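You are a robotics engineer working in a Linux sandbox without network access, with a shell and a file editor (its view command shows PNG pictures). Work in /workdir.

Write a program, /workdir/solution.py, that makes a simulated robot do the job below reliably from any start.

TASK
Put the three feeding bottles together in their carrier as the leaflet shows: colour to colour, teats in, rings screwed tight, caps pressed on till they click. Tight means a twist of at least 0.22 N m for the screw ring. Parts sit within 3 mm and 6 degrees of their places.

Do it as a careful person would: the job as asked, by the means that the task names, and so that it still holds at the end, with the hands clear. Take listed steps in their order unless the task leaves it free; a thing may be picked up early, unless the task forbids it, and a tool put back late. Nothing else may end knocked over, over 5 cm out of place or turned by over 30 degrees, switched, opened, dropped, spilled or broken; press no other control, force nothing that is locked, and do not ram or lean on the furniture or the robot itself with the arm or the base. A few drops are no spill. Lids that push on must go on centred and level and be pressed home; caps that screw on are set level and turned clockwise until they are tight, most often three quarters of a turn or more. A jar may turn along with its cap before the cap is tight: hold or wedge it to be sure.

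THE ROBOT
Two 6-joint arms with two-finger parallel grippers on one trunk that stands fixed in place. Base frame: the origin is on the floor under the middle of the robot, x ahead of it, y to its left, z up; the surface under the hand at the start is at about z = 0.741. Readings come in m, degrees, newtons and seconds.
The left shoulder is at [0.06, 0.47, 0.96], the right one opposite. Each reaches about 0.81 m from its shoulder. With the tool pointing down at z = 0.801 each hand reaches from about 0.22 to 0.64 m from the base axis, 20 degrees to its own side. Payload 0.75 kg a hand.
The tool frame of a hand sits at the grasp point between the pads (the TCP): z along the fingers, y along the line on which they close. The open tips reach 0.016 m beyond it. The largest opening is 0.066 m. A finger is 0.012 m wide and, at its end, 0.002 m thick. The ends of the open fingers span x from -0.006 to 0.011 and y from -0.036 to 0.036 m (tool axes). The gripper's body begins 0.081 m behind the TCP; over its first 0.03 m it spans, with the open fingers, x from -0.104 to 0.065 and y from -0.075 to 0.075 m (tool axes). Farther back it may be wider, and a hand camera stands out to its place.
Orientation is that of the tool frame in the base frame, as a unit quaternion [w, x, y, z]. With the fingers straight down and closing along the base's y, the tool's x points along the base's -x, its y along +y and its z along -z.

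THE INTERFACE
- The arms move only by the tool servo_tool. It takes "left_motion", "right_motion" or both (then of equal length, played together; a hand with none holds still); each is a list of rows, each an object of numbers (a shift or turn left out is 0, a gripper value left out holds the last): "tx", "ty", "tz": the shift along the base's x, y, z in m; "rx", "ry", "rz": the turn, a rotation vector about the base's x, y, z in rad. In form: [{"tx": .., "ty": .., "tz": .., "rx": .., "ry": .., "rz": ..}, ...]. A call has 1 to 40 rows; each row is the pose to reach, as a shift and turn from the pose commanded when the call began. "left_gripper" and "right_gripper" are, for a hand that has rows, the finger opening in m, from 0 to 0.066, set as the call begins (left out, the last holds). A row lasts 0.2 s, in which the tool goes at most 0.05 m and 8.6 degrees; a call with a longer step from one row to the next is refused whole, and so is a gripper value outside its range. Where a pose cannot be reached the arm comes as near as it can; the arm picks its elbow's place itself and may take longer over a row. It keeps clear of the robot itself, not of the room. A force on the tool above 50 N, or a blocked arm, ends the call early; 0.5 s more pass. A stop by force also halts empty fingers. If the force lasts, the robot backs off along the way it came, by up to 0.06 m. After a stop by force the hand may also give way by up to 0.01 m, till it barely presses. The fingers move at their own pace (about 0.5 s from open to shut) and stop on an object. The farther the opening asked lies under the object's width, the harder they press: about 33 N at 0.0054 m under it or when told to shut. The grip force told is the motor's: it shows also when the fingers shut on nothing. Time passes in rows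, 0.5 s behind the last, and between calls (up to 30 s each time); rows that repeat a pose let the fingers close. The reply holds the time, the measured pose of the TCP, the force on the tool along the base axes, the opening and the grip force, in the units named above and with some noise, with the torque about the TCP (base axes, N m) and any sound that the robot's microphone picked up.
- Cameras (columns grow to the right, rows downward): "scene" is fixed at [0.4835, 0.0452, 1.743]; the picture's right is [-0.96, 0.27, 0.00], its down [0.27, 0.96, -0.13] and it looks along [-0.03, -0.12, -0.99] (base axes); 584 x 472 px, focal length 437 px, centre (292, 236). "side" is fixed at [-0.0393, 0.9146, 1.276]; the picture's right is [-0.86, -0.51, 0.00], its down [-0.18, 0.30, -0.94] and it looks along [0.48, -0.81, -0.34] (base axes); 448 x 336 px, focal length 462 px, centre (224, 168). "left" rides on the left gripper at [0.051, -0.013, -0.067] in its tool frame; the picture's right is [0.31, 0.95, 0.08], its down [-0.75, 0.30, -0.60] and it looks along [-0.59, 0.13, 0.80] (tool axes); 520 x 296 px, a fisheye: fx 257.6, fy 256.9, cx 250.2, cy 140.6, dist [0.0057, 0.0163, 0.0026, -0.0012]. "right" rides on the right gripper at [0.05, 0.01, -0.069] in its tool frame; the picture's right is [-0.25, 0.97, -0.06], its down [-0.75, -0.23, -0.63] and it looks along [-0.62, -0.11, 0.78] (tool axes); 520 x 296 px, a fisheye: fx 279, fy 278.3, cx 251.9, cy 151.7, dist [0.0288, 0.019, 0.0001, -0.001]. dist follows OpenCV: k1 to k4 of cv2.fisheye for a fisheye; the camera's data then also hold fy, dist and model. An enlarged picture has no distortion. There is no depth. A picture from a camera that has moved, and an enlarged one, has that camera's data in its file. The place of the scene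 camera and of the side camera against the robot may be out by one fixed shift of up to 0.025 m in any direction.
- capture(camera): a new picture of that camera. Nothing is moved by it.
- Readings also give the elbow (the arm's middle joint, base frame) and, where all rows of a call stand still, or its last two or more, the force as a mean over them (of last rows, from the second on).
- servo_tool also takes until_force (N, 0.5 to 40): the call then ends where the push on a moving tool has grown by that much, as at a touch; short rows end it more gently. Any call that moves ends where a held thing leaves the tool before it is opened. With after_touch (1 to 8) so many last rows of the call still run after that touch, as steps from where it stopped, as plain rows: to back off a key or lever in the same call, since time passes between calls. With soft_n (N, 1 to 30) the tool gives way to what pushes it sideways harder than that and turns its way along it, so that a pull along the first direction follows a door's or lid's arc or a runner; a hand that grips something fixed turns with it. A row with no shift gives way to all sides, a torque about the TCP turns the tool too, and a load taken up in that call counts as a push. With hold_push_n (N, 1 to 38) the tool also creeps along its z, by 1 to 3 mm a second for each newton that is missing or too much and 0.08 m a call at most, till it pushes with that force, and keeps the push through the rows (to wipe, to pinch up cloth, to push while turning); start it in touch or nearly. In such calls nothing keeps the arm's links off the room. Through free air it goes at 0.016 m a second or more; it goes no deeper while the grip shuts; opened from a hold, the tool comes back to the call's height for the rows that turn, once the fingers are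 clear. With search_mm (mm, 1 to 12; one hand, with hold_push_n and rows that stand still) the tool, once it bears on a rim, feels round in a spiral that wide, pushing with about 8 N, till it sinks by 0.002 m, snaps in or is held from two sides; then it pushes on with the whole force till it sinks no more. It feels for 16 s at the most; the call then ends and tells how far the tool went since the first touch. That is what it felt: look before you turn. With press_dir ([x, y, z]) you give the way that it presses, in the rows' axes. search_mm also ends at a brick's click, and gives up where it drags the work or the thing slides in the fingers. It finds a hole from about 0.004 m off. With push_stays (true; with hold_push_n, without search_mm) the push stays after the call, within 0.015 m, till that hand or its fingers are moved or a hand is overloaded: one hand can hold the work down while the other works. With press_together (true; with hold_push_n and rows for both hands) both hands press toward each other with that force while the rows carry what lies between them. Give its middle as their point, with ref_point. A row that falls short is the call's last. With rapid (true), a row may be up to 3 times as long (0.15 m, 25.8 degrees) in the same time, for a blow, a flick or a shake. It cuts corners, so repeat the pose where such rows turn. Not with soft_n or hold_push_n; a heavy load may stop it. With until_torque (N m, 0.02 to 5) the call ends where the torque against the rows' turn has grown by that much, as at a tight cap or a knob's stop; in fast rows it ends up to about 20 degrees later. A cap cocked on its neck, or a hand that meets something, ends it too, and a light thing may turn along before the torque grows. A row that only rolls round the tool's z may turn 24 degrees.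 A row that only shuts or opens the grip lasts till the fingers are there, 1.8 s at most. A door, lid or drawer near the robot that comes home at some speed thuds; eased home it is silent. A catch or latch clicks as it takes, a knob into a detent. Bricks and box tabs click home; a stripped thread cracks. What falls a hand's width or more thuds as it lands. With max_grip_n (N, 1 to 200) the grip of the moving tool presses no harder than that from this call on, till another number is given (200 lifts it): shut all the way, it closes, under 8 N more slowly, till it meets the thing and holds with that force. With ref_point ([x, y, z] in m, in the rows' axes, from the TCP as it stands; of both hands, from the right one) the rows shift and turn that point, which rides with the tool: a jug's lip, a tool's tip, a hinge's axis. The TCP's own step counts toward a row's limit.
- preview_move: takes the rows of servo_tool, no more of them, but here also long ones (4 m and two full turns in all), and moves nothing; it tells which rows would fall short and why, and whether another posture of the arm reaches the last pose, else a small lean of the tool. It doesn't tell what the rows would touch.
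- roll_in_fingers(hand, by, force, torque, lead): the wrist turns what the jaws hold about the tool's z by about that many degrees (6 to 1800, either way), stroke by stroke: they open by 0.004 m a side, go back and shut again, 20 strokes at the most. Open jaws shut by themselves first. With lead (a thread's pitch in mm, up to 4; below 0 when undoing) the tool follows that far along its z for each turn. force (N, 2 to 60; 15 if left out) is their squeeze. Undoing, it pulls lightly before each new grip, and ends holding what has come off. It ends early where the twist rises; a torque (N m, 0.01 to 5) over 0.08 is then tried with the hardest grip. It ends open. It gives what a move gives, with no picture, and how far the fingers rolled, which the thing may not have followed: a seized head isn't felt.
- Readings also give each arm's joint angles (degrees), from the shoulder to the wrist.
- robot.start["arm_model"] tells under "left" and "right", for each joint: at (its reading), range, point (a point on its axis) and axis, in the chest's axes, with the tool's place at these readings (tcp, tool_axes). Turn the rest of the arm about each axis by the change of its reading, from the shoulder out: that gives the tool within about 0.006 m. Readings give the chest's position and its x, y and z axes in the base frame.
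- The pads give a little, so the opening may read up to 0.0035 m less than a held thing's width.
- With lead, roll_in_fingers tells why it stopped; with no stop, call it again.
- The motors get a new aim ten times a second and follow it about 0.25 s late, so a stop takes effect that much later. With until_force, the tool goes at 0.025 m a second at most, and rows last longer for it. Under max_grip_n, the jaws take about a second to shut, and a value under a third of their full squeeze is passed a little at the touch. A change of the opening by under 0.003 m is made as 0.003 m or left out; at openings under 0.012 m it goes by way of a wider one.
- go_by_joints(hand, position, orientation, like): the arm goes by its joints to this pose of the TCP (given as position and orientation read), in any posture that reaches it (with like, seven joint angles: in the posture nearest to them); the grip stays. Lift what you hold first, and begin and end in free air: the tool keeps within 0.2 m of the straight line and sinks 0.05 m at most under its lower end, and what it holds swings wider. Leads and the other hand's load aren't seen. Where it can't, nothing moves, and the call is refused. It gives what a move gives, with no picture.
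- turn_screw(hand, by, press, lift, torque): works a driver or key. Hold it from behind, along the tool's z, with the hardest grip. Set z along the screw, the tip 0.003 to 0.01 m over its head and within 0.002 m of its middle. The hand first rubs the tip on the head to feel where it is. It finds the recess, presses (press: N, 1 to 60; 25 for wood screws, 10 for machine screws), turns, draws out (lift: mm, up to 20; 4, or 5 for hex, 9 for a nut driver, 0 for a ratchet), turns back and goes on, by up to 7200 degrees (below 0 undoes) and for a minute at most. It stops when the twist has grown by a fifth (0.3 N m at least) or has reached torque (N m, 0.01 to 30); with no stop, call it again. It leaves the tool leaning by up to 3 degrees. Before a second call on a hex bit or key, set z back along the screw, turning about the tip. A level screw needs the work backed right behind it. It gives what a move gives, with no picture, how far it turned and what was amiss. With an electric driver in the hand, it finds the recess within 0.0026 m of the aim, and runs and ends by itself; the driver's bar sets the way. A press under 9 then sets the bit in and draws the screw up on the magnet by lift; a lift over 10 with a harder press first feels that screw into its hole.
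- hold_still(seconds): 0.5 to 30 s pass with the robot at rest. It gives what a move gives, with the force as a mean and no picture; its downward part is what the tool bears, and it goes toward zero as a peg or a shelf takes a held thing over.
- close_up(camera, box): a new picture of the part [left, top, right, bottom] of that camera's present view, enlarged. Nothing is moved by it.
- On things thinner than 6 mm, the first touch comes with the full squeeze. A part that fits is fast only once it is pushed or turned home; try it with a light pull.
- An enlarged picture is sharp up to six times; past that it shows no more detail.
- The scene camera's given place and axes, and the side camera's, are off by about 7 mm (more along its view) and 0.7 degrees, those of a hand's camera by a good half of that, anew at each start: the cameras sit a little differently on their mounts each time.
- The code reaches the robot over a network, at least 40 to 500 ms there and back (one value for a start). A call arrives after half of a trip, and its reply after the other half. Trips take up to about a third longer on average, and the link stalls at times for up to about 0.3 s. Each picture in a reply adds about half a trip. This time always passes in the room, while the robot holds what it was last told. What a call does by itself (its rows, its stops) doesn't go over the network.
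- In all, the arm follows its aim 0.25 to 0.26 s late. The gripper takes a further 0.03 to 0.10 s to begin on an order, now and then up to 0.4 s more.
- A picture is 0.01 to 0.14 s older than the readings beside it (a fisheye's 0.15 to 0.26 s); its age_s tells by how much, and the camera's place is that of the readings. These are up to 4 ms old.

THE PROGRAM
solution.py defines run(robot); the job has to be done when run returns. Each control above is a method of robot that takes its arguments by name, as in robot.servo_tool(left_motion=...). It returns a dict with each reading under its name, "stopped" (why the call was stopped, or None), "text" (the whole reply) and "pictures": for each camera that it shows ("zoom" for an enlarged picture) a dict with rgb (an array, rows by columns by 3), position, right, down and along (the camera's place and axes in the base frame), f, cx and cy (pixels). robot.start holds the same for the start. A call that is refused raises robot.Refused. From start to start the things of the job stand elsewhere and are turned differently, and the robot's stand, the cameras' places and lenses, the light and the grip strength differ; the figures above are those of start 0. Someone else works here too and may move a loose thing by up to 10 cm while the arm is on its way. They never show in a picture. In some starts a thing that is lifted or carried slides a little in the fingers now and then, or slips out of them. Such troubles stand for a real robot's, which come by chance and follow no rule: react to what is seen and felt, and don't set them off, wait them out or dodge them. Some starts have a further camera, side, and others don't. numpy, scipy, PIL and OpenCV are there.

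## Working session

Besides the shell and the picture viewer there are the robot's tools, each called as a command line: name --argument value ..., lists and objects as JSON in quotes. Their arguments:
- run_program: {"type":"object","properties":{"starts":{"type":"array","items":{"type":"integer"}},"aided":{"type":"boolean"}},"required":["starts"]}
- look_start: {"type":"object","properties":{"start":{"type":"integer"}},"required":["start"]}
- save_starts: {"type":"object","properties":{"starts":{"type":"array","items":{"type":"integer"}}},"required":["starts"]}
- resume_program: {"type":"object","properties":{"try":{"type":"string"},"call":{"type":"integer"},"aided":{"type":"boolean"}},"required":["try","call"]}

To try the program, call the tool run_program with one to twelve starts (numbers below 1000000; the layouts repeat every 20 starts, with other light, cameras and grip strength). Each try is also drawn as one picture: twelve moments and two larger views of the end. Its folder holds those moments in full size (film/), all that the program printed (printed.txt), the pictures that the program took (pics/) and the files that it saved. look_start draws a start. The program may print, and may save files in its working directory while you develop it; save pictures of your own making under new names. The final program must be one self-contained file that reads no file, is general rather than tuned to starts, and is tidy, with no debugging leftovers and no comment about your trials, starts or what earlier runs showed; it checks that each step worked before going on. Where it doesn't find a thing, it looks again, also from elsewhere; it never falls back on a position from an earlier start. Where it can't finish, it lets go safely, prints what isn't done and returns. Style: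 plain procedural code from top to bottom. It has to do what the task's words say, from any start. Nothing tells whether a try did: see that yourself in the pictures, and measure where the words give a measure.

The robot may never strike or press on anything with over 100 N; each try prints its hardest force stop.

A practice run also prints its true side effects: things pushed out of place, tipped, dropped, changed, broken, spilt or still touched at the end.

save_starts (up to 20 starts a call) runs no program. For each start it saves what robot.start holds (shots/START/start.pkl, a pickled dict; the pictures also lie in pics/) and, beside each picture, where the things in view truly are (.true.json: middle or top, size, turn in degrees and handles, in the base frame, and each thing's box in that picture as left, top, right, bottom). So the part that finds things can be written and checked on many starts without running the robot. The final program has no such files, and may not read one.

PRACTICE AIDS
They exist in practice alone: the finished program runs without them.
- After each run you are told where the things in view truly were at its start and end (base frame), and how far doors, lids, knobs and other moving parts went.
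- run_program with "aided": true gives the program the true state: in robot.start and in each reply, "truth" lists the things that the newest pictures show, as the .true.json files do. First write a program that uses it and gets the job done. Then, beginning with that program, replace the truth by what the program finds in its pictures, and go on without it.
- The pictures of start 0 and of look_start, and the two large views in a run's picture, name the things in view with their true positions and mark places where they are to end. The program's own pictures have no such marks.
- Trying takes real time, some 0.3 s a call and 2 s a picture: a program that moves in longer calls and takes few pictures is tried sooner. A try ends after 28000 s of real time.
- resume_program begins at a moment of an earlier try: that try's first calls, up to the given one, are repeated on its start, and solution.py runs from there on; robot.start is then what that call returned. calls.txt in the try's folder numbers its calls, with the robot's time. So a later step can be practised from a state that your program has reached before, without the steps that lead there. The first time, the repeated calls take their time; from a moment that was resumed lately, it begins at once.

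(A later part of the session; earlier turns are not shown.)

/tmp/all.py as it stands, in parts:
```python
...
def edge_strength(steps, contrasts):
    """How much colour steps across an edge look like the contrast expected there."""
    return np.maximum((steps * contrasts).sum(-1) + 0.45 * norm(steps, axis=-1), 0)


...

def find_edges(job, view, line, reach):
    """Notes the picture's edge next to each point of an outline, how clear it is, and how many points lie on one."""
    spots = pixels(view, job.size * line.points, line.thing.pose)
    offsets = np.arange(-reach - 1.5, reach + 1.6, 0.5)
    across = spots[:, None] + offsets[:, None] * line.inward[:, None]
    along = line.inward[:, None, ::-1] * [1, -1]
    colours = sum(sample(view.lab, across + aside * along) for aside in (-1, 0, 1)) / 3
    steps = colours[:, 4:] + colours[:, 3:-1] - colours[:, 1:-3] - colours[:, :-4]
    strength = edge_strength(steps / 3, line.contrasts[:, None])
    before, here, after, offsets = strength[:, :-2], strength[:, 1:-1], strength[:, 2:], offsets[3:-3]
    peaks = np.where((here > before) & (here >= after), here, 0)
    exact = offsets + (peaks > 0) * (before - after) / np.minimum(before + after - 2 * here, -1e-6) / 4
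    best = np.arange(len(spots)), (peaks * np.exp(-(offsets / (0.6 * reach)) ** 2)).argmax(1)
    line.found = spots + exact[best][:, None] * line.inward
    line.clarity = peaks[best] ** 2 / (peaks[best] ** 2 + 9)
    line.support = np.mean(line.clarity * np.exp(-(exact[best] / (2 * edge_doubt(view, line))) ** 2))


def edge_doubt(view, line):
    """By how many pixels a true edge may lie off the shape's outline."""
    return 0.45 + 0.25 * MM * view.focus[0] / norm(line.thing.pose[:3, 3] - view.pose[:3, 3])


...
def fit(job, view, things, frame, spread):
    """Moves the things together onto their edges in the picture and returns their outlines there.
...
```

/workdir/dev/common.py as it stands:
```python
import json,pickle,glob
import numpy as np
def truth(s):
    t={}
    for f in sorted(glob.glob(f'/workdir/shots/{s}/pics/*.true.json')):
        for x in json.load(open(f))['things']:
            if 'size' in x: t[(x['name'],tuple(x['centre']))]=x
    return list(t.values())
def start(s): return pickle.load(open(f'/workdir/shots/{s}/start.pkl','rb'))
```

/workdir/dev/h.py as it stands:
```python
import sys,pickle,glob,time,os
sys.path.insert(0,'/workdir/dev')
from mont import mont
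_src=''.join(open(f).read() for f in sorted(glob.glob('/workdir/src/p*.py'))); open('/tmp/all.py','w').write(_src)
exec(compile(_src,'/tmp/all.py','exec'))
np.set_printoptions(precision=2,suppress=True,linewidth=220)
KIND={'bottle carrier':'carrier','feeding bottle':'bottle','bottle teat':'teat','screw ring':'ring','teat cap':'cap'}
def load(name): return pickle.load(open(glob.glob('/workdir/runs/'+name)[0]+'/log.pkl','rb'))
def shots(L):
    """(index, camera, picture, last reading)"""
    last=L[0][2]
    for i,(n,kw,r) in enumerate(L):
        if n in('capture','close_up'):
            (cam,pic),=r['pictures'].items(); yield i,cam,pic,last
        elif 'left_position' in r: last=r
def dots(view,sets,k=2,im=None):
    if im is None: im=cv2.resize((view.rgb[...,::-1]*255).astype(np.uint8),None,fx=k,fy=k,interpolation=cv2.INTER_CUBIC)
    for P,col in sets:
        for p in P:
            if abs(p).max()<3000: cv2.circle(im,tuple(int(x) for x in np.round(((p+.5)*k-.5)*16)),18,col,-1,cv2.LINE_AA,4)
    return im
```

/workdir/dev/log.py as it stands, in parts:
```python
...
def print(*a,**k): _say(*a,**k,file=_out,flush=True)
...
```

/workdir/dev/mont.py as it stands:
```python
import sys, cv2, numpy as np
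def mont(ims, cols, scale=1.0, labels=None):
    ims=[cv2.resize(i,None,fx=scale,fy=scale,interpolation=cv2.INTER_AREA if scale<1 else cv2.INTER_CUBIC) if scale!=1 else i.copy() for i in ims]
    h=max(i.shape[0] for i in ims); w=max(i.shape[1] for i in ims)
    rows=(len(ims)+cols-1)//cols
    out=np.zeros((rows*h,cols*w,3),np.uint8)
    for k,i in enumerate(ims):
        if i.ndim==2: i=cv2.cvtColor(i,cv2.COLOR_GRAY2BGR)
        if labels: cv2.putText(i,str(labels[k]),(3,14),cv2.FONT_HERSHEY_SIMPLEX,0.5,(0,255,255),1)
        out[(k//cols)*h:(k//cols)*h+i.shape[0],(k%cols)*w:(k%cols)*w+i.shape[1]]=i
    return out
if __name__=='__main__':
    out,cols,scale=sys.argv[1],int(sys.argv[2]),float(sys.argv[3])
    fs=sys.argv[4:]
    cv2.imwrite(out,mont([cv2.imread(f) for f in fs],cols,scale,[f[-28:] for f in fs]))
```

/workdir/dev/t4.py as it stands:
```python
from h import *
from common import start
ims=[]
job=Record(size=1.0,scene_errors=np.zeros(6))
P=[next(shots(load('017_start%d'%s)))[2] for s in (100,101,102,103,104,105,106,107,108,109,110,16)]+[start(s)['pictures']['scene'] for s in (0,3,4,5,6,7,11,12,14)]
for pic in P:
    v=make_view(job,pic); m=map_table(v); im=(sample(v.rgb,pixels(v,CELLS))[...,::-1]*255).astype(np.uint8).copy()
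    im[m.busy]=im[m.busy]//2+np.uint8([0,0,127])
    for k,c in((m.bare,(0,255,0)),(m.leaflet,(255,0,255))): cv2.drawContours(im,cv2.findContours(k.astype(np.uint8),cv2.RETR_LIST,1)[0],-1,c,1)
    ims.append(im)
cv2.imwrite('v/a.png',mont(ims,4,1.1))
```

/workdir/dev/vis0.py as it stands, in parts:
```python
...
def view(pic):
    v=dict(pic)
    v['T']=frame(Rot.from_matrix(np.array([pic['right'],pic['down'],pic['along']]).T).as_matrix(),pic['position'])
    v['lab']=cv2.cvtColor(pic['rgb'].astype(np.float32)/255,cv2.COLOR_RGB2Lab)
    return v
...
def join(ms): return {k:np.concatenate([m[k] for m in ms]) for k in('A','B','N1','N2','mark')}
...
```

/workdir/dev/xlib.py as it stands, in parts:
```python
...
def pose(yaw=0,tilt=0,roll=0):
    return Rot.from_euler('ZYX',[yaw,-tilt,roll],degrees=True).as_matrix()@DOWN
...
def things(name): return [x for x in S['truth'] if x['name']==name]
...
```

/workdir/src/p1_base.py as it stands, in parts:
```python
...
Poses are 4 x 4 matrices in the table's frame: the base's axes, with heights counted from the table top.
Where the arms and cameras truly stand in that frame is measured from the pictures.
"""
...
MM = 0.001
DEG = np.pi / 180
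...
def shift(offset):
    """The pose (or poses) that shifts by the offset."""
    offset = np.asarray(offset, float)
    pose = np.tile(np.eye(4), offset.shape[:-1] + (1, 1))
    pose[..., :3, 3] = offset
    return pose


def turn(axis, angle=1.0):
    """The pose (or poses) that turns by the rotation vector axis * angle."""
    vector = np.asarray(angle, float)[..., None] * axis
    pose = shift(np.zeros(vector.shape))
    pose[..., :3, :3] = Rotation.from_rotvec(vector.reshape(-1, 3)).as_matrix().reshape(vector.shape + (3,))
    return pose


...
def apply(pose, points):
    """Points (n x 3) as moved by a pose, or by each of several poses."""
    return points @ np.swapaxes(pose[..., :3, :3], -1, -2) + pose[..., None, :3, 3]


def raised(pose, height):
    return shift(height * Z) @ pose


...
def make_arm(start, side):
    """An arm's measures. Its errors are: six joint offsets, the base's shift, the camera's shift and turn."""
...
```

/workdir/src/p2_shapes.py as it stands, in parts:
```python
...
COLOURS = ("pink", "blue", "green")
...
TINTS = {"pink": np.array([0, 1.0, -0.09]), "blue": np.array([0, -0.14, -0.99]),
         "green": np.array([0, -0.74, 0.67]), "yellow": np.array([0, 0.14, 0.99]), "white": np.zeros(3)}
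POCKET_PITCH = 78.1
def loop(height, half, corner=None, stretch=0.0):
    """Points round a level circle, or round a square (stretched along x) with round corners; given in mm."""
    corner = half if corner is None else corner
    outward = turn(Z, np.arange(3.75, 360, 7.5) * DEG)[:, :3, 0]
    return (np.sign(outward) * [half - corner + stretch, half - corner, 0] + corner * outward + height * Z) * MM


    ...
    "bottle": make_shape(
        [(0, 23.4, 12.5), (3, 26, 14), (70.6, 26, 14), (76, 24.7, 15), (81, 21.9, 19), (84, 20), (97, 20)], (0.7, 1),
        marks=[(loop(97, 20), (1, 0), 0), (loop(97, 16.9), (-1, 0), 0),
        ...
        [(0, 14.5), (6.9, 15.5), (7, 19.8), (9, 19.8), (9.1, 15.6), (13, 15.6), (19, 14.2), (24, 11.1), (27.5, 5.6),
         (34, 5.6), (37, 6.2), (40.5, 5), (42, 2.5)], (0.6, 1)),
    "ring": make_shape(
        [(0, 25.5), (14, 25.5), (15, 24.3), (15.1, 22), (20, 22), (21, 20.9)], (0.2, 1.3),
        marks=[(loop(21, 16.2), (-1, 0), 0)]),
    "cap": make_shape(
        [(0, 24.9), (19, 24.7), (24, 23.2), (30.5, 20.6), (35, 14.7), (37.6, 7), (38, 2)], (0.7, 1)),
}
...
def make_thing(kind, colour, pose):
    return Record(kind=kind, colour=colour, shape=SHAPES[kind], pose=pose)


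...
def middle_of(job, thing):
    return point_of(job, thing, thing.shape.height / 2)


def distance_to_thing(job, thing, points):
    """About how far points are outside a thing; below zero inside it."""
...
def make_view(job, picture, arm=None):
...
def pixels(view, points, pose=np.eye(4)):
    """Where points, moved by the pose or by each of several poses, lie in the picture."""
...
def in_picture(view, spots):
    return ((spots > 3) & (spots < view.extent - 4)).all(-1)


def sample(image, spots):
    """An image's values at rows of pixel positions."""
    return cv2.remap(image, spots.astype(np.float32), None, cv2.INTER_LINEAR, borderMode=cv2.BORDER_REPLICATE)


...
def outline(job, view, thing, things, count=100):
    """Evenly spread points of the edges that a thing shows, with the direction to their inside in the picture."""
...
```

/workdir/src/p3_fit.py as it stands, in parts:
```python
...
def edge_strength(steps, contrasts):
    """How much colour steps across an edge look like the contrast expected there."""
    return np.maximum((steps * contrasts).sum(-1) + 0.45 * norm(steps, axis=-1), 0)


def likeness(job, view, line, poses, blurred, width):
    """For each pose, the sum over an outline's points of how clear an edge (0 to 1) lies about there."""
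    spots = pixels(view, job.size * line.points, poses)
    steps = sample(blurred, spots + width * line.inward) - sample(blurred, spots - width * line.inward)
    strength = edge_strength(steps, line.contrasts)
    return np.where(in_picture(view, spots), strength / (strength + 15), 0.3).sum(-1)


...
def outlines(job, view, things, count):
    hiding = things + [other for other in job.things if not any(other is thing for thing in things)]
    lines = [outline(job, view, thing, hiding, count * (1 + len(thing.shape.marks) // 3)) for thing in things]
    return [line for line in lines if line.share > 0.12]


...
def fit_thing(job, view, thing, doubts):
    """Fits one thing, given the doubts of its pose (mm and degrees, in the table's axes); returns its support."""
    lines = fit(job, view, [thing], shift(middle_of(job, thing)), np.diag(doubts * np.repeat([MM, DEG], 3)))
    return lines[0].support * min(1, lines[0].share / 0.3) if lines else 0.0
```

View /workdir/v/a.png

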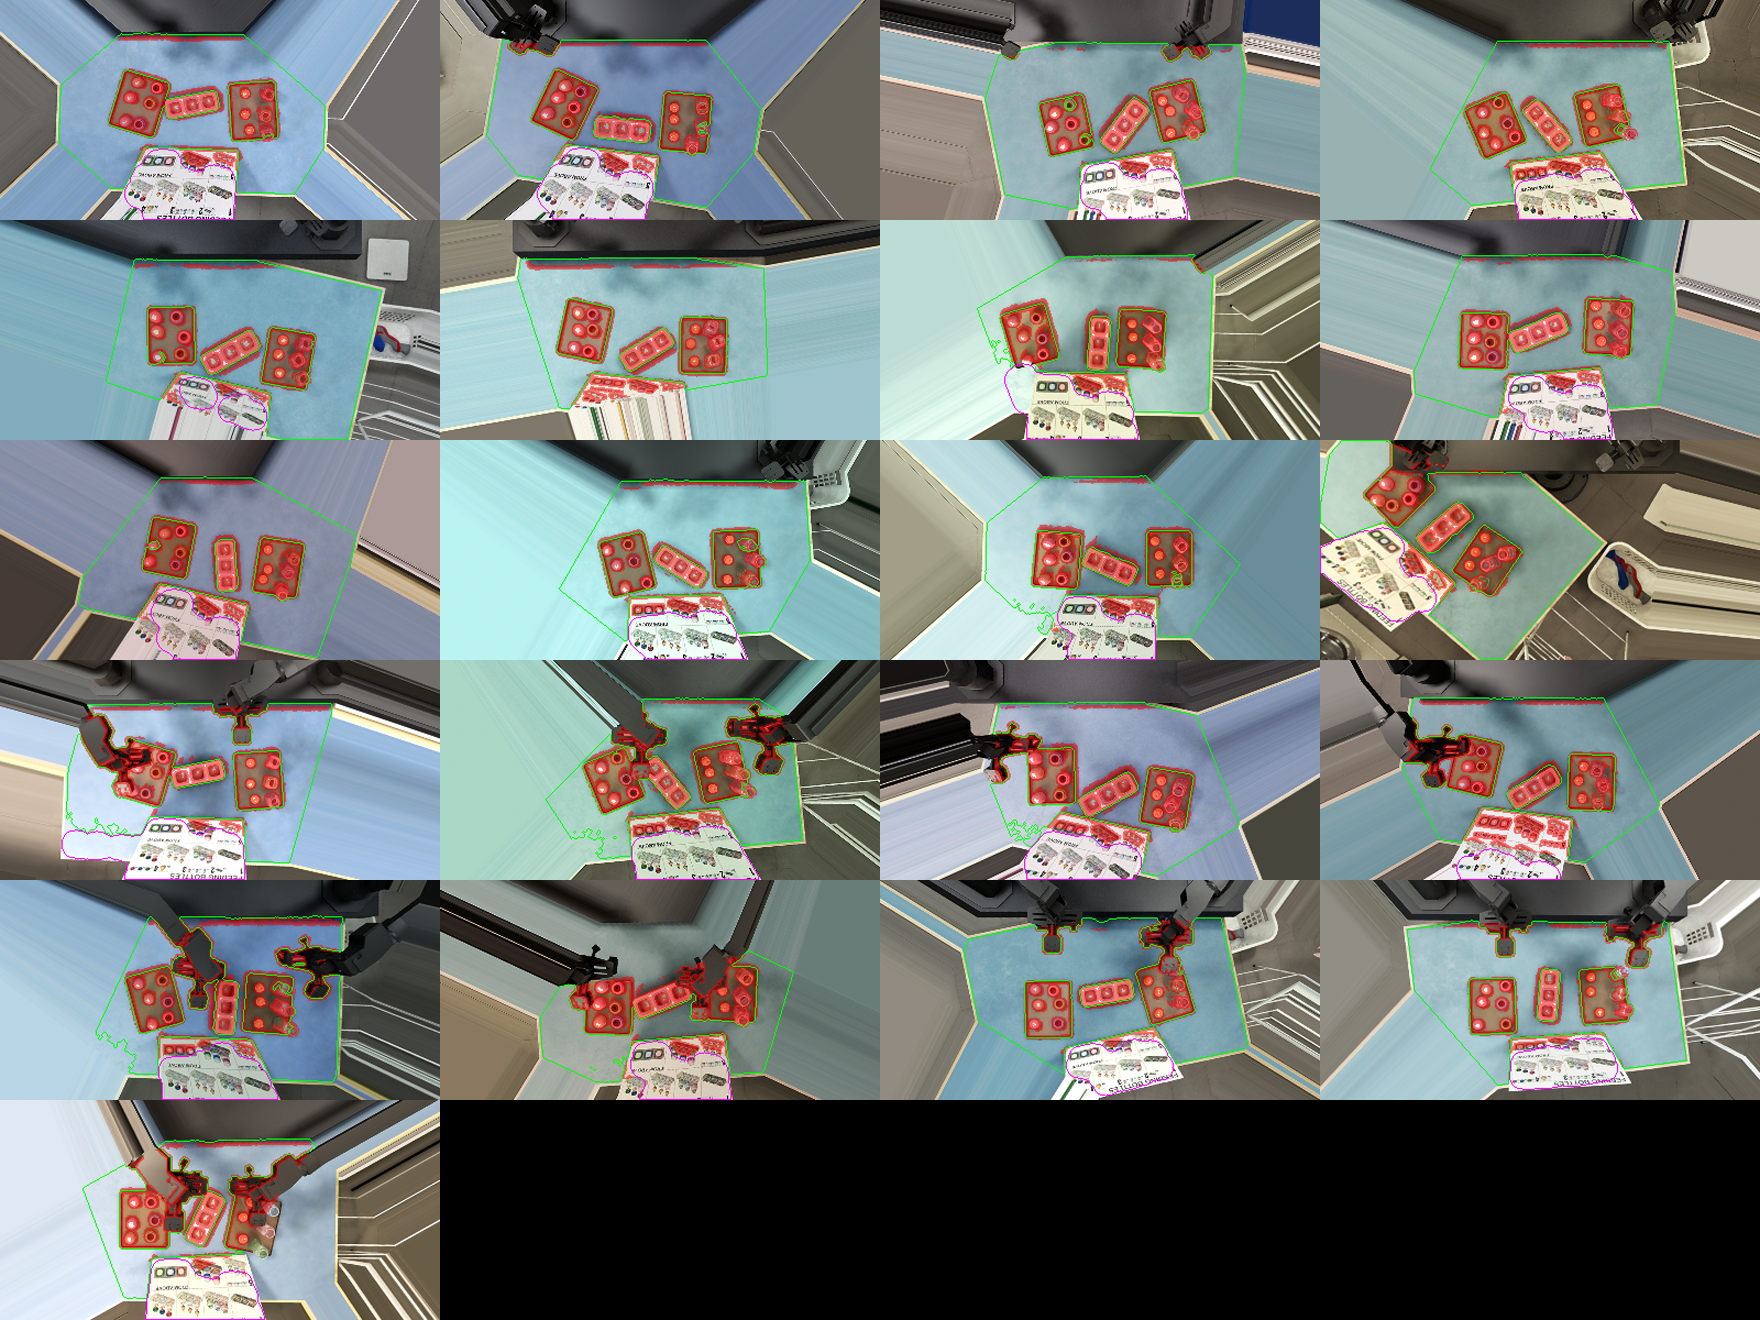

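```bash
cd /workdir && sed -i '/binary_fill_holes/d' src/p1_base.py && cat > src/p4_survey.py <<'E'


# ---------------------------------------------------------------- the table as the scene camera sees it

CELL = 5 * MM
CELLS = np.stack(np.meshgrid(np.arange(0, 1, CELL), np.arange(-1, 1, CELL), [0], indexing="ij"), -1)[:, :, 0]
TRAY_FLOOR = 4 * MM
SURE_SUPPORT = {"carrier": 0.45, "bottle": 0.4, "teat": 0.6, "ring": 0.6, "cap": 0.6}
STANDING = {"carrier": turn(Z, np.arange(0, 180, 7.5) * DEG), "bottle": turn(Z, np.arange(0, 90, 30) * DEG),
            "teat": [np.eye(4)], "ring": [np.eye(4)], "cap": [np.eye(4)]}


def smoothed(mask, operation, diameter):
    disc = cv2.getStructuringElement(cv2.MORPH_ELLIPSE, (round(diameter / CELL) | 1,) * 2)
    return cv2.morphologyEx(mask.astype(np.uint8), operation, disc) > 0


def at_cells(layer, points):
    rows, columns, _ = np.moveaxis(np.round((points - CELLS[0, 0]) / CELL).astype(int), -1, 0)
    return layer[rows.clip(0, layer.shape[0] - 1), columns.clip(0, layer.shape[1] - 1)]


def map_table(view):
    """Which cells of the table's plane show bare table, a tray, the leaflet, or the edge of something."""
    spots = pixels(view, CELLS)
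    rgb = sample(cv2.GaussianBlur(view.rgb, (0, 0), 1), spots) * in_picture(view, spots)[..., None] + 0.02
    rgb /= np.median(rgb[rgb.min(-1) >= np.percentile(rgb.min(-1), 98)], axis=0)
    coolness = np.log(rgb[..., 1] * rgb[..., 2] / rgb[..., 0] ** 2) * (rgb.max(-1) > 0.22)
    bare = smoothed(coolness > 0.35 * np.median(coolness[coolness > 0.2]), cv2.MORPH_OPEN, 0.015)
    corners = cv2.convexHull(cv2.findNonZero(smoothed(bare, cv2.MORPH_OPEN, 0.06).astype(np.uint8)))
    top = cv2.fillConvexPoly(np.zeros(bare.shape, np.uint8), corners, 1) > 0
    brown = smoothed(top & (coolness < -0.25), cv2.MORPH_OPEN, 0.01)
    trays = smoothed(smoothed(brown, cv2.MORPH_CLOSE, 0.09), cv2.MORPH_OPEN, 0.04)
    beyond = smoothed(~bare & ~trays, cv2.MORPH_OPEN, 0.13)
    edges = cv2.morphologyEx(rgb, cv2.MORPH_GRADIENT, np.ones((3, 3))).max(-1) > 0.1
    busy = smoothed(edges & top & smoothed(~beyond, cv2.MORPH_ERODE, 0.05), cv2.MORPH_CLOSE, 0.04)
    return Record(bare=bare, trays=trays, busy=smoothed(busy, cv2.MORPH_OPEN, 0.03),
                  leaflet=smoothed(beyond & (rgb.min(-1) > 0.55), cv2.MORPH_OPEN, 0.01))


def floor_at(job, point):
    return TRAY_FLOOR * at_cells(job.table.trays, point)


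def scene_views(job):
    """The scene camera's whole view, and three enlarged ones that share the table's busy cells among them."""
    whole = make_view(job, job.robot.capture(camera="scene")["pictures"]["scene"])
    job.table = map_table(whole)
    busy = CELLS[job.table.busy]
    views = []
    for cells in np.array_split(busy[np.argsort(busy @ np.linalg.eigh(np.cov(busy.T))[1][:, -1])], 3):
        spots = pixels(whole, cells, shift(0.05 * np.array([X, -X, Y, -Y]))).reshape(-1, 2)
        half = whole.extent * min((np.ptp(spots, axis=0) / whole.extent).max(), 1) / 2
        middle = np.clip((spots.min(0) + spots.max(0)) / 2, half, whole.extent - half)
        box = [int(side) for side in np.r_[middle - half, middle + half]]
        views.append(make_view(job, job.robot.close_up(camera="scene", box=box)["pictures"]["zoom"]))
        views[-1].cells = cells
    return whole, views


def likely_poses(job, view, thing, attitudes):
    """Scores a thing's outline, in each attitude, over the view's cells; gives the best pose of each patch."""
    eye = view.pose[:3, 3]
    width = max(1.5, np.clip(thing.shape.radius / 12, 2.5 * MM, 5 * MM) * view.focus[0] / eye[2])
    blurred = cv2.GaussianBlur(view.lab, (0, 0), 0.6 * width)
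    patches = np.floor(view.cells / max(0.045, thing.shape.radius)) @ [1, 1000, 0]
    probe = make_thing(thing.kind, "white", None)
    for patch, attitude in product(np.unique(patches), attitudes):
        probe.pose = raised(attitude, -job.size * apply(attitude, thing.shape.skin)[:, 2].min())
        middle = middle_of(job, probe)
        cells = view.cells[patches == patch]
        places = cells + (eye - cells) * middle[2] / eye[2] - middle
        poses = shift(places + np.outer(floor_at(job, places + middle), Z)) @ probe.pose
        probe.pose = poses[len(poses) // 2]
        line = outline(job, view, probe, [probe], 32 + 8 * len(thing.shape.marks))
        if line.share > 0.4:
            scores = likeness(job, view, line, poses, blurred, width) / len(line.points)
            yield Record(score=scores.max(), pose=poses[scores.argmax()], view=view)


def overlaps(job, thing, others):
    return any(distance_to_thing(job, other, middle_of(job, thing)[None])[0] < 8 * MM for other in others)


def colour_match(job, view, thing, colour):
    """How much of this colour a thing shows."""
    points = job.size * thing.shape.skin * [0.85, 0.85, 1]
    return np.median(sample(view.lab, pixels(view, points, thing.pose)[None])[0], axis=0) @ TINTS[colour]


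def search(job, views, wanted, attitudes):
    """Looks all over the views for things of one kind, and adds those found to the job's things."""
    kind = wanted[0].kind
    guesses = [guess for view in views for guess in likely_poses(job, view, wanted[0], attitudes)]
    tried = []
    for guess in sorted(guesses, key=lambda guess: -guess.score):
        probe = make_thing(kind, "white", guess.pose)
        again = sum(overlaps(job, probe, [other]) for other in tried)
        if len(tried) < 12 and again < 2 and not overlaps(job, probe, job.things):
            probe.view, probe.support = guess.view, fit_thing(job, guess.view, probe, (3, 3, 1, 0, 0, 10))
            tried.append(probe)
    found = []
    for probe in sorted(tried, key=lambda probe: -probe.support):
        probe.ok = not overlaps(job, probe, found)  #D
        if len(found) < len(wanted) and probe.support > SURE_SUPPORT[kind] and not overlaps(job, probe, found):
            found.append(probe)
    print('   search', kind, ' '.join('%.2f%s' % (p.support, '*' * any(p is f for f in found)) for p in tried if p.ok))  #D
    order = max(permutations(wanted, len(found)), key=lambda order: sum(
        colour_match(job, probe.view, probe, thing.colour) for probe, thing in zip(found, order)))
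    for probe, thing in zip(found, order):
        thing.pose = probe.pose
        job.things.append(thing)


def best_view(job, views, thing):
    return max(views, key=lambda view: (in_picture(view, pixels(view, job.size * thing.shape.skin, thing.pose)).mean(),
                                        view.focus[0]))


def size_up_carrier(job, view, carrier):
    """Finds how large this set of things is, and which end of the carrier is which."""
    first, trials = carrier.pose, []
    for job.size in np.arange(0.88, 1.125, 0.02):
        carrier.pose = first
        trials.append((fit_thing(job, view, carrier, (4, 4, 0, 0, 0, 3)), job.size, carrier.pose))
    print('   sizes', ' '.join('%.2f' % t[0] for t in trials))  #D
    _, job.size, carrier.pose = max(trials)
    orient_carrier(job, view, carrier)


def orient_carrier(job, view, carrier):
    rims = [sample(view.lab, pixels(view, job.size * loop(36, 31.5, 17), pocket_pose(job, carrier, colour))[None])
            for colour in ("pink", "green")]
    print('   ends %.1f' % ((rims[0] - rims[1]).mean((0, 1)) @ (TINTS["pink"] - TINTS["green"])))  #D
    if (rims[0] - rims[1]).mean((0, 1)) @ (TINTS["pink"] - TINTS["green"]) < 0:
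        carrier.pose = carrier.pose @ turn(Z, np.pi)


def pocket_pose(job, carrier, colour):
    return carrier.pose @ shift((COLOURS.index(colour) - 1) * job.size * POCKET_PITCH * MM * X)
E
python3 - <<'E'
s=open('/workdir/src/p2_shapes.py').read()
s=s.replace("(97, 20)], (0.7, 1),","(97, 20)], (0.5, 0.5),").replace("(38, 2)], (0.7, 1))","(38, 2)], (0.5, 0.5))").replace("(42, 2.5)], (0.6, 1))","(42, 2.5)], (0.5, 0.8))").replace("(0.2, 1.3)","(0.1, 1)")
open('/workdir/src/p2_shapes.py','w').write(s)
s=open('/workdir/src/p3_fit.py').read()
s=s.replace("0.45 * norm","0.55 * norm")
open('/workdir/src/p3_fit.py','w').write(s)
E
cat >> dev/h.py <<'E'
def fake_job(L):
    S=list(shots(L)); z=iter([s for s in S if s[1]=='zoom'])
    robot=Record(capture=lambda camera:{'pictures':{'scene':S[0][2]}},close_up=lambda camera,box:{'pictures':{'zoom':next(z)[2]}})
    return Record(size=1.0,scene_errors=np.zeros(6),robot=robot,things=[],chance=np.random.default_rng(0),reading=L[0][2],arms=[make_arm(L[0][2],h) for h in('left','right')])
def fake_survey(job):
    whole,views=scene_views(job); busy=CELLS[job.table.busy]
    d=np.array([norm((pixels(v,busy)-v.extent/2)/v.extent,axis=1) for v in views]).argmin(0)
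    for k,v in enumerate(views): v.cells=busy[d==k]
    c=make_thing('carrier','white',None); SURE_SUPPORT['carrier']=0.05; search(job,views,[c],STANDING['carrier']); SURE_SUPPORT['carrier']=0.45; size_up_carrier(job,best_view(job,views,c),c)
    for k in('ring','teat','bottle','cap'): search(job,views,[make_thing(k,'yellow' if k=='teat' else c,None) for c in COLOURS],STANDING[k])
    return whole,views
BGR=dict(pink=(255,0,255),blue=(255,0,0),green=(0,160,0),yellow=(0,0,255),white=(0,0,0))
def overlay(job,v,k=1.5,things=None): return dots(v,[(pixels(v,job.size*l.points,l.thing.pose),BGR[l.thing.colour]) for l in outlines(job,v,things or job.things,50)],k)
STARTS=(100,101,102,103,104,105,106,107,108,109,110,16)
E
cat > dev/t5.py <<'E'
from h import *
ims=[]
for s in STARTS:
    L=load('017_start%d'%s); job=fake_job(L); t=time.time(); whole,views=fake_survey(job)
    T=[x for x in L[next(shots(L))[0]][2]['truth'] if x['name'] in KIND]
    e=np.array([min((middle_of(job,t)[:2]-x['centre'][:2] for x in T if KIND[x['name']]==t.kind),key=norm) for t in job.things])*1000
    print(s,len(job.things),'size %.3f true %.3f'%(job.size,T[0]['size'][0]/.24),e.mean(0),abs(e-e.mean(0)).max().round(1),'%.1fs'%(time.time()-t))
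    ims+=[overlay(job,v,1) for v in views]
    job.robot=None; pickle.dump((job,whole,views),open('/tmp/sv%d.pkl'%s,'wb'))
cv2.imwrite('v/a.png',mont(ims,6,0.55))
E
python3 dev/t5.py
```

```text
   search carrier 0.25 0.35 0.19 0.17 0.17 0.18 0.18 0.18 0.21 0.46* 0.30
   sizes 0.00 0.00 0.00 0.00 0.00 0.00 0.00 0.00 0.00 0.00 0.00 0.00 0.00
   ends -8.4
   search ring 0.43 0.42 0.47 0.43 0.32 0.39 0.33 0.46 0.37 0.34 0.41 0.45
   search teat 0.54 0.42 0.50 0.51 0.46 0.44 0.52 0.24 0.25 0.38 0.33 0.28
   search bottle 0.40 0.34 0.38 0.29 0.37 0.31 0.30 0.38 0.34 0.33 0.31 0.31
   search cap 0.40 0.60 0.36 0.31 0.35 0.53 0.35 0.35 0.31 0.35 0.35 0.41
100 1 size 1.120 true 0.954 [229.17 -21.36] 0.0 4.0s
   search carrier 0.45* 0.37 0.19 0.37 0.22 0.26 0.19 0.14 0.20 0.25 0.17
   sizes 0.36 0.31 0.39 0.26 0.32 0.47 0.45 0.27 0.21 0.27 0.30 0.27 0.27
   ends -128.1
   search ring 0.77* 0.76* 0.40 0.39 0.53 0.49 0.41 0.47 0.51 0.79*
   search teat 0.60 0.30 0.64* 0.62* 0.33 0.37 0.26 0.26 0.33 0.38 0.33
   search bottle 0.37 0.34 0.79* 0.42 0.38 0.33 0.33 0.74* 0.76*
   search cap 0.71 0.76* 0.73* 0.29 0.86* 0.25 0.24 0.24 0.35 0.23 0.40
101 12 size 0.980 true 0.992 [30.2  39.58] 518.0 4.5s
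   search carrier 0.59* 0.36 0.37 0.18 0.18 0.19 0.19 0.16 0.16 0.20 0.27
   sizes 0.33 0.35 0.39 0.38 0.48 0.29 0.59 0.87 0.44 0.27 0.31 0.35 0.32
   ends 107.5
   search ring 0.79* 0.78* 0.79* 0.42 0.41 0.40 0.44 0.48 0.47
   search teat 0.65* 0.67* 0.59 0.41 0.33 0.35 0.41 0.33 0.34 0.29 0.37
   search bottle 0.83* 0.82* 0.34 0.31 0.83* 0.33 0.27 0.27 0.46
   search cap 0.70* 0.82* 0.69* 0.25 0.32 0.32 0.26 0.21 0.36 0.21
102 12 size 1.020 true 1.038 [10.04  5.73] 6.6 4.5s
   search carrier 0.74* 0.22 0.28 0.23 0.19 0.21 0.17 0.15 0.24 0.23 0.17
   sizes 0.38 0.42 0.38 0.37 0.33 0.71 0.75 0.36 0.23 0.33 0.37 0.35 0.33
   ends 91.7
   search ring 0.68* 0.72* 0.72* 0.44 0.42 0.42 0.37 0.35 0.35
   search teat 0.72* 0.73* 0.72* 0.34 0.37 0.29 0.26 0.29 0.33 0.32 0.43 0.43
   search bottle 0.37 0.37 0.81* 0.81* 0.75* 0.33 0.33 0.30 0.29
   search cap 0.75 0.96* 0.68 0.96* 0.69 0.32 0.46 0.85* 0.18 0.24 0.33
103 13 size 1.000 true 1.012 [-12.34 129.45] 472.1 4.5s
   search carrier 0.37* 0.26 0.21 0.18 0.15 0.17 0.18 0.16 0.17 0.16
   sizes 0.32 0.31 0.35 0.39 0.34 0.37 0.32 0.34 0.55 0.86 0.49 0.25 0.32
   ends 110.4
   search ring 0.73* 0.75* 0.36 0.73* 0.39 0.37 0.37 0.37 0.34
   search teat 0.29 0.52 0.54 0.21 0.53 0.28 0.21 0.24 0.22 0.52 0.32 0.23
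   search bottle 0.35 0.76* 0.32 0.69* 0.29 0.73* 0.33 0.29 0.38
   search cap 0.77* 0.80* 0.78* 0.27 0.23 0.25 0.24 0.20 0.26 0.26 0.24
104 10 size 1.060 true 1.067 [11.92  5.72] 2.1 4.3s
   search carrier 0.32* 0.22 0.25 0.19 0.31 0.28 0.26 0.18 0.25 0.15 0.24
   sizes 0.33 0.34 0.31 0.39 0.32 0.46 0.32 0.25 0.22 0.28 0.32 0.26 0.22
   ends -120.8
   search ring 0.75* 0.34 0.34 0.45 0.39 0.41 0.44 0.75* 0.74*
   search teat 0.58 0.29 0.55 0.34 0.31 0.31 0.51 0.58 0.30 0.25 0.28 0.29
   search bottle 0.78* 0.77* 0.78* 0.30 0.33 0.29 0.35 0.31 0.22
   search cap 0.56 0.50 0.61* 0.53 0.34 0.25 0.28 0.22 0.22 0.30 0.22
105 8 size 0.980 true 1.000 [ 9.84 -7.24] 4.5 4.2s
   search carrier 0.34* 0.22 0.19 0.18 0.32 0.15 0.29 0.19 0.16 0.17 0.14
   sizes 0.38 0.48 0.69 0.75 0.39 0.26 0.34 0.34 0.34 0.29 0.26 0.29 0.24
   ends 112.6
   search ring 0.79* 0.77* 0.78* 0.40 0.42 0.42 0.29 0.46 0.34 0.36 0.37
   search teat 0.66* 0.72* 0.62* 0.25 0.26 0.35 0.36 0.30 0.33 0.23 0.21 0.34
   search bottle 0.83* 0.82* 0.32 0.32 0.83* 0.35 0.30 0.33 0.32 0.30
   search cap 0.59 0.97* 0.57 0.37 0.28 0.23 0.19 0.82* 0.31 0.26
106 12 size 0.940 true 0.967 [-30.88  81.91] 501.1 4.4s
   search carrier 0.37 0.37 0.22 0.25 0.22 0.27 0.21 0.25 0.28 0.50* 0.23
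   sizes 0.40 0.38 0.40 0.42 0.46 0.48 0.51 0.48 0.51 0.53 0.53 0.55 0.53
   ends -8.5
   search ring 0.49 0.53 0.52 0.41 0.44 0.42 0.33 0.48 0.38 0.32 0.28 0.49
   search teat 0.47 0.42 0.42 0.42 0.38 0.39 0.44 0.37 0.41 0.48 0.25 0.39
   search bottle 0.45* 0.31 0.36 0.44* 0.36 0.32 0.30 0.33 0.28 0.30
   search cap 0.51 0.55 0.48 0.51 0.38 0.50 0.36 0.33 0.33 0.41 0.34 0.27
107 3 size 1.100 true 1.054 [62.41 17.45] 160.1 4.5s
   search carrier 0.31 0.31 0.47* 0.15 0.20 0.16 0.17 0.12 0.29 0.18 0.17
   sizes 0.43 0.43 0.49 0.46 0.48 0.49 0.48 0.47 0.47 0.47 0.50 0.48 0.49
   ends 3.3
   search ring 0.51 0.45 0.48 0.36 0.33 0.32 0.27 0.25 0.38 0.41 0.26 0.32
   search teat 0.48 0.41 0.46 0.46 0.45 0.51 0.39 0.35 0.27 0.32 0.23 0.33
   search bottle 0.40* 0.31 0.31 0.31 0.30 0.29 0.31 0.25 0.26 0.27 0.24
   search cap 0.52 0.44 0.29 0.29 0.33 0.32 0.51 0.38 0.38 0.37 0.32 0.29
108 2 size 1.080 true 0.933 [  23.46 -215.75] 135.5 4.3s
   search carrier 0.23 0.24 0.16 0.21 0.22 0.19 0.16 0.23 0.23 0.38*
   sizes 0.36 0.32 0.30 0.33 0.32 0.33 0.37 0.35 0.36 0.39 0.41 0.43 0.41
   ends -3.5
   search ring 0.43 0.40 0.44 0.43 0.48 0.43 0.34 0.30 0.35 0.39 0.27 0.30
   search teat 0.43 0.50 0.40 0.43 0.36 0.36 0.41 0.52 0.46 0.35 0.24 0.52
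   search bottle 0.38 0.39 0.40* 0.48* 0.44* 0.35 0.36 0.18
   search cap 0.41 0.46 0.40 0.34 0.31 0.25 0.44 0.36 0.40 0.26 0.35 0.29
109 4 size 1.100 true 0.963 [  36.23 -333.52] 198.7 4.4s
   search carrier 0.27* 0.20 0.20 0.16 0.18 0.19 0.25 0.18 0.15 0.14 0.13
   sizes 0.34 0.38 0.27 0.34 0.38 0.32 0.27 0.23 0.29 0.27 0.29 0.25 0.27
   ends -63.4
   search ring 0.45 0.54 0.51 0.56 0.26 0.37 0.44 0.46 0.36 0.50 0.39 0.36
   search teat 0.36 0.31 0.37 0.29 0.44 0.51 0.37 0.37 0.30 0.44 0.35 0.39
   search bottle 0.42* 0.36 0.56* 0.34 0.38 0.30 0.39 0.46* 0.31
   search cap 0.74* 0.67 0.74* 0.72* 0.68 0.69 0.46 0.70 0.32 0.24 0.28
110 7 size 0.900 true 0.987 [-21.41 -47.46] 320.9 4.4s
   search carrier 0.36* 0.33 0.20 0.17 0.22 0.25 0.16 0.18 0.14 0.29 0.14
   sizes 0.30 0.32 0.40 0.36 0.38 0.32 0.35 0.76 0.68 0.35 0.29 0.33 0.34
   ends 136.0
   search ring 0.77* 0.74* 0.76* 0.41 0.40 0.45 0.37 0.35 0.20 0.43 0.20
   search teat 0.63* 0.67* 0.27 0.29 0.19 0.26 0.26 0.28 0.61* 0.37 0.24
   search bottle 0.73* 0.73* 0.72* 0.34 0.39 0.29 0.35 0.34 0.32
   search cap 0.68* 0.71* 0.24 0.29 0.23 0.22 0.19 0.17 0.23 0.18 0.24
16 12 size 1.020 true 1.038 [-19.04  -3.49] 1.3 4.6s
```

```bash
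cd /workdir && cat > dev/ed.py <<'E'
def ed(f,*pairs):
    import glob
    f=glob.glob('/workdir/src/'+f+'*')[0] if '/' not in f else f
    s=open(f).read()
    for a,b in zip(pairs[::2],pairs[1::2]):
        assert s.count(a)==1,(s.count(a),a)
        s=s.replace(a,b)
    open(f,'w').write(s)
def fn(name,new):
    """replace a top-level function, wherever it is"""
    import glob,re
    for f in glob.glob('/workdir/src/p*.py'):
        s=open(f).read(); m=re.search(r'^def %s\(.*?(?=\n\n\n|\Z)'%name,s,re.S|re.M)
        if m:
            rest=s[m.end():]
            if new.strip(): s=s[:m.start()]+new.strip('\n')+(rest or '\n')
            else: s=s[:m.start()].rstrip('\n')+(rest or '\n') if not s[:m.start()].rstrip('\n').split('\n')[-1].startswith('# ---') else s[:m.start()]+rest.lstrip('\n')
            open(f,'w').write(s); return
    raise KeyError(name)
E
python3 - <<'E'
import sys; sys.path.insert(0,'dev')
from ed import *
fn('find_edges','''
def find_edges(job, view, line, reach):
    """Notes the picture's edge next to each point of an outline, how clear it is, and how many points lie on one."""
    spots = pixels(view, job.size * line.points, line.thing.pose)
    offsets = np.arange(-reach - 1.5, reach + 1.6, 0.5)
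    across = spots[:, None] + offsets[:, None] * line.inward[:, None]
    along = line.inward[:, None, ::-1] * [1, -1]
    colours = np.array([sample(view.lab, across + aside * along) for aside in (-1.5, 0, 1.5)])
    steps = (colours[:, :, 4:] + colours[:, :, 3:-1] - colours[:, :, 1:-3] - colours[:, :, :-4]).mean(0) / 3
    strength = edge_strength(steps, line.contrasts[:, None])
    before, here, after, offsets = strength[:, :-2], strength[:, 1:-1], strength[:, 2:], offsets[3:-3]
    askew = norm(colours[2] - colours[0], axis=-1)[:, 3:-3] / 3 / (norm(steps, axis=-1)[:, 1:-1] + 1e-6)
    peaks = np.where((here > before) & (here >= after), here, 0)
    aligned = 1 / (1 + (np.minimum(askew, 9) / 0.4) ** 4)
    exact = offsets + (peaks > 0) * (before - after) / np.minimum(before + after - 2 * here, -1e-6) / 4
    best = np.arange(len(spots)), (peaks * aligned * np.exp(-(offsets / (0.7 * reach)) ** 2)).argmax(1)
    line.found = spots + exact[best][:, None] * line.inward
    line.clarity = aligned[best] * peaks[best] ** 2 / (peaks[best] ** 2 + 6)
    line.support = np.mean(line.clarity * np.exp(-(exact[best] / (2.5 * edge_doubt(view, line))) ** 2))
''')
fn('search','''
def try_guess(job, guess, probe, size_doubt):
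    """Fits a guess. It may slide along the line of sight, which tells how much larger than thought the thing is."""
    eye = guess.view.pose[:3, 3]
    spread = np.diag([3 * MM, 3 * MM, 0, 0, 0, 10 * DEG])
    spread[:3, 2] = size_doubt * (eye - guess.pose[:3, 3])
    lines = fit(job, guess.view, [probe], shift(middle_of(job, probe)), spread)
    probe.view, probe.support = guess.view, sum(line.support * min(1, line.share / 0.6) for line in lines)
    probe.larger = (eye[2] - guess.pose[2, 3]) / (eye[2] - probe.pose[2, 3])
    probe.pose = shift((probe.larger - 1) * (probe.pose[:3, 3] - eye)) @ probe.pose


def search(job, views, wanted, attitudes, size_doubt=0.012):
    """Looks all over the views for things of one kind, and adds those found to the job's things."""
    kind = wanted[0].kind
    guesses = [guess for view in views for guess in likely_poses(job, view, wanted[0], attitudes)]
    tried, found = [], []
    for guess in sorted(guesses, key=lambda guess: -guess.score):
        probe = make_thing(kind, "white", guess.pose)
        if len(tried) < 12 and not overlaps(job, probe, job.things) and overlaps(job, probe, tried) < 2:
            try_guess(job, guess, probe, size_doubt)
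            tried.append(probe)
    for probe in sorted(tried, key=lambda probe: -probe.support):
        probe.ok = not overlaps(job, probe, found)  #D
        if len(found) < len(wanted) and probe.support > SURE_SUPPORT and not overlaps(job, probe, found):
            found.append(probe)
    print('   search', kind, ' '.join('%.2f/%.3f' % (p.support, p.larger) for p in found), 'next %.2f' % max([p.support for p in tried if p.ok and not any(p is f for f in found)] + [0]), end='')  #D
    order = max(permutations(wanted, len(found)), key=lambda order: sum(
        colour_match(job, probe.view, probe, thing.colour) for probe, thing in zip(found, order)))
    for probe, thing in zip(found, order):
        thing.pose = probe.pose
        job.things.append(thing)
        if kind == "carrier":
            orient_carrier(job, probe.view, thing)
    return found
''')
fn('size_up_carrier','')
ed('p4','SURE_SUPPORT = {"carrier": 0.45, "bottle": 0.4, "teat": 0.6, "ring": 0.6, "cap": 0.6}','SURE_SUPPORT = 0.45',
 'return any(distance_to_thing(job, other, middle','return sum(distance_to_thing(job, other, middle',
 '''TINTS["green"])))  #D''','''TINTS["green"])), end='')  #D''')
s=open('dev/h.py').read()
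a=s.index("    c=make_thing('carrier'"); b=s.index("    return whole,views")
s=s[:a]+'''    for k in('ring','carrier','teat','bottle','cap'):
        f=search(job,views,[make_thing(k,c,None) for c in dict(teat=['yellow']*3,carrier=['white']).get(k,COLOURS)],STANDING[k],dict(ring=.05,carrier=.02).get(k,.012))
        if k in('ring','carrier'): job.size*=np.mean([p.larger for p in f])
'''+s[b:]
open('dev/h.py','w').write(s)
E
sed -i "s/print(s,len/print('\\\\n',s,len/" dev/t5.py; python3 dev/t5.py
```

```text
   search ring 0.85/0.956 0.79/0.956 0.78/0.953 next 0.45   search carrier 0.92/0.993 next 0.24   ends 131.4   search teat 0.68/0.999 0.64/0.999 0.62/1.001 next 0.40   search bottle 0.77/0.995 0.76/0.997 0.46/0.990 next 0.45   search cap 0.72/0.975 0.69/0.988 0.63/0.983 next 0.32
 100 13 size 0.949 true 0.954 [-23.26 -55.22] 429.0 3.9s
   search ring 0.86/0.996 0.83/0.997 0.82/0.998 next 0.53   search carrier  next 0.39
numpy/_core/fromnumeric.py:3860: RuntimeWarning: Mean of empty slice.
  return _methods._mean(a, axis=axis, dtype=dtype,
numpy/_core/_methods.py:144: RuntimeWarning: invalid value encountered in scalar divide
  ret = ret.dtype.type(ret / rcount)
/tmp/all.py:539: RuntimeWarning: invalid value encountered in cast
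  rows, columns, _ = np.moveaxis(np.round((points - CELLS[0, 0]) / CELL).astype(int), -1, 0)
/tmp/all.py:401: RuntimeWarning: invalid value encountered in divide
  places = np.interp((np.arange(count) + 0.5) / count, np.r_[0, np.cumsum(lengths)] / lengths.sum(),
Traceback (most recent call last):
  File "/workdir/dev/t5.py", line 4, in <module>
    L=load('017_start%d'%s); job=fake_job(L); t=time.time(); whole,views=fake_survey(job)
                                                                         ~~~~~~~~~~~^^^^^
  File "/workdir/dev/h.py", line 31, in fake_survey
    f=search(job,views,[make_thing(k,c,None) for c in dict(teat=['yellow']*3,carrier=['white']).get(k,COLOURS)],STANDING[k],dict(ring=.05,carrier=.02).get(k,.012))
  File "/tmp/all.py", line 625, in search
    guesses = [guess for view in views for guess in likely_poses(job, view, wanted[0], attitudes)]
                                                    ~~~~~~~~~~~~^^^^^^^^^^^^^^^^^^^^^^^^^^^^^^^^^
  File "/tmp/all.py", line 595, in likely_poses
    line = outline(job, view, probe, [probe], 32 + 8 * len(thing.shape.marks))
  File "/tmp/all.py", line 404, in outline
    points = starts[edge] + (places - edge)[:, None] * (ends - starts)[edge]
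             ~~~~~~^^^^^^
IndexError: index 0 is out of bounds for axis 0 with size 0
```

```bash
cd /workdir && python3 - <<'E'
s=open('dev/t4.py').read()
s=s.replace("+[start(s)['pictures']['scene'] for s in (0,3,4,5,6,7,11,12,14)]","").replace("(m.bare,(0,255,0))","(m.trays,(0,255,0))").replace("ims.append(im)","ims.append(im[:170,40:310])").replace("4,1.1","4,1.4")
open('dev/t4.py','w').write(s)
E
python3 dev/t4.py
```

```text
(no output)
```

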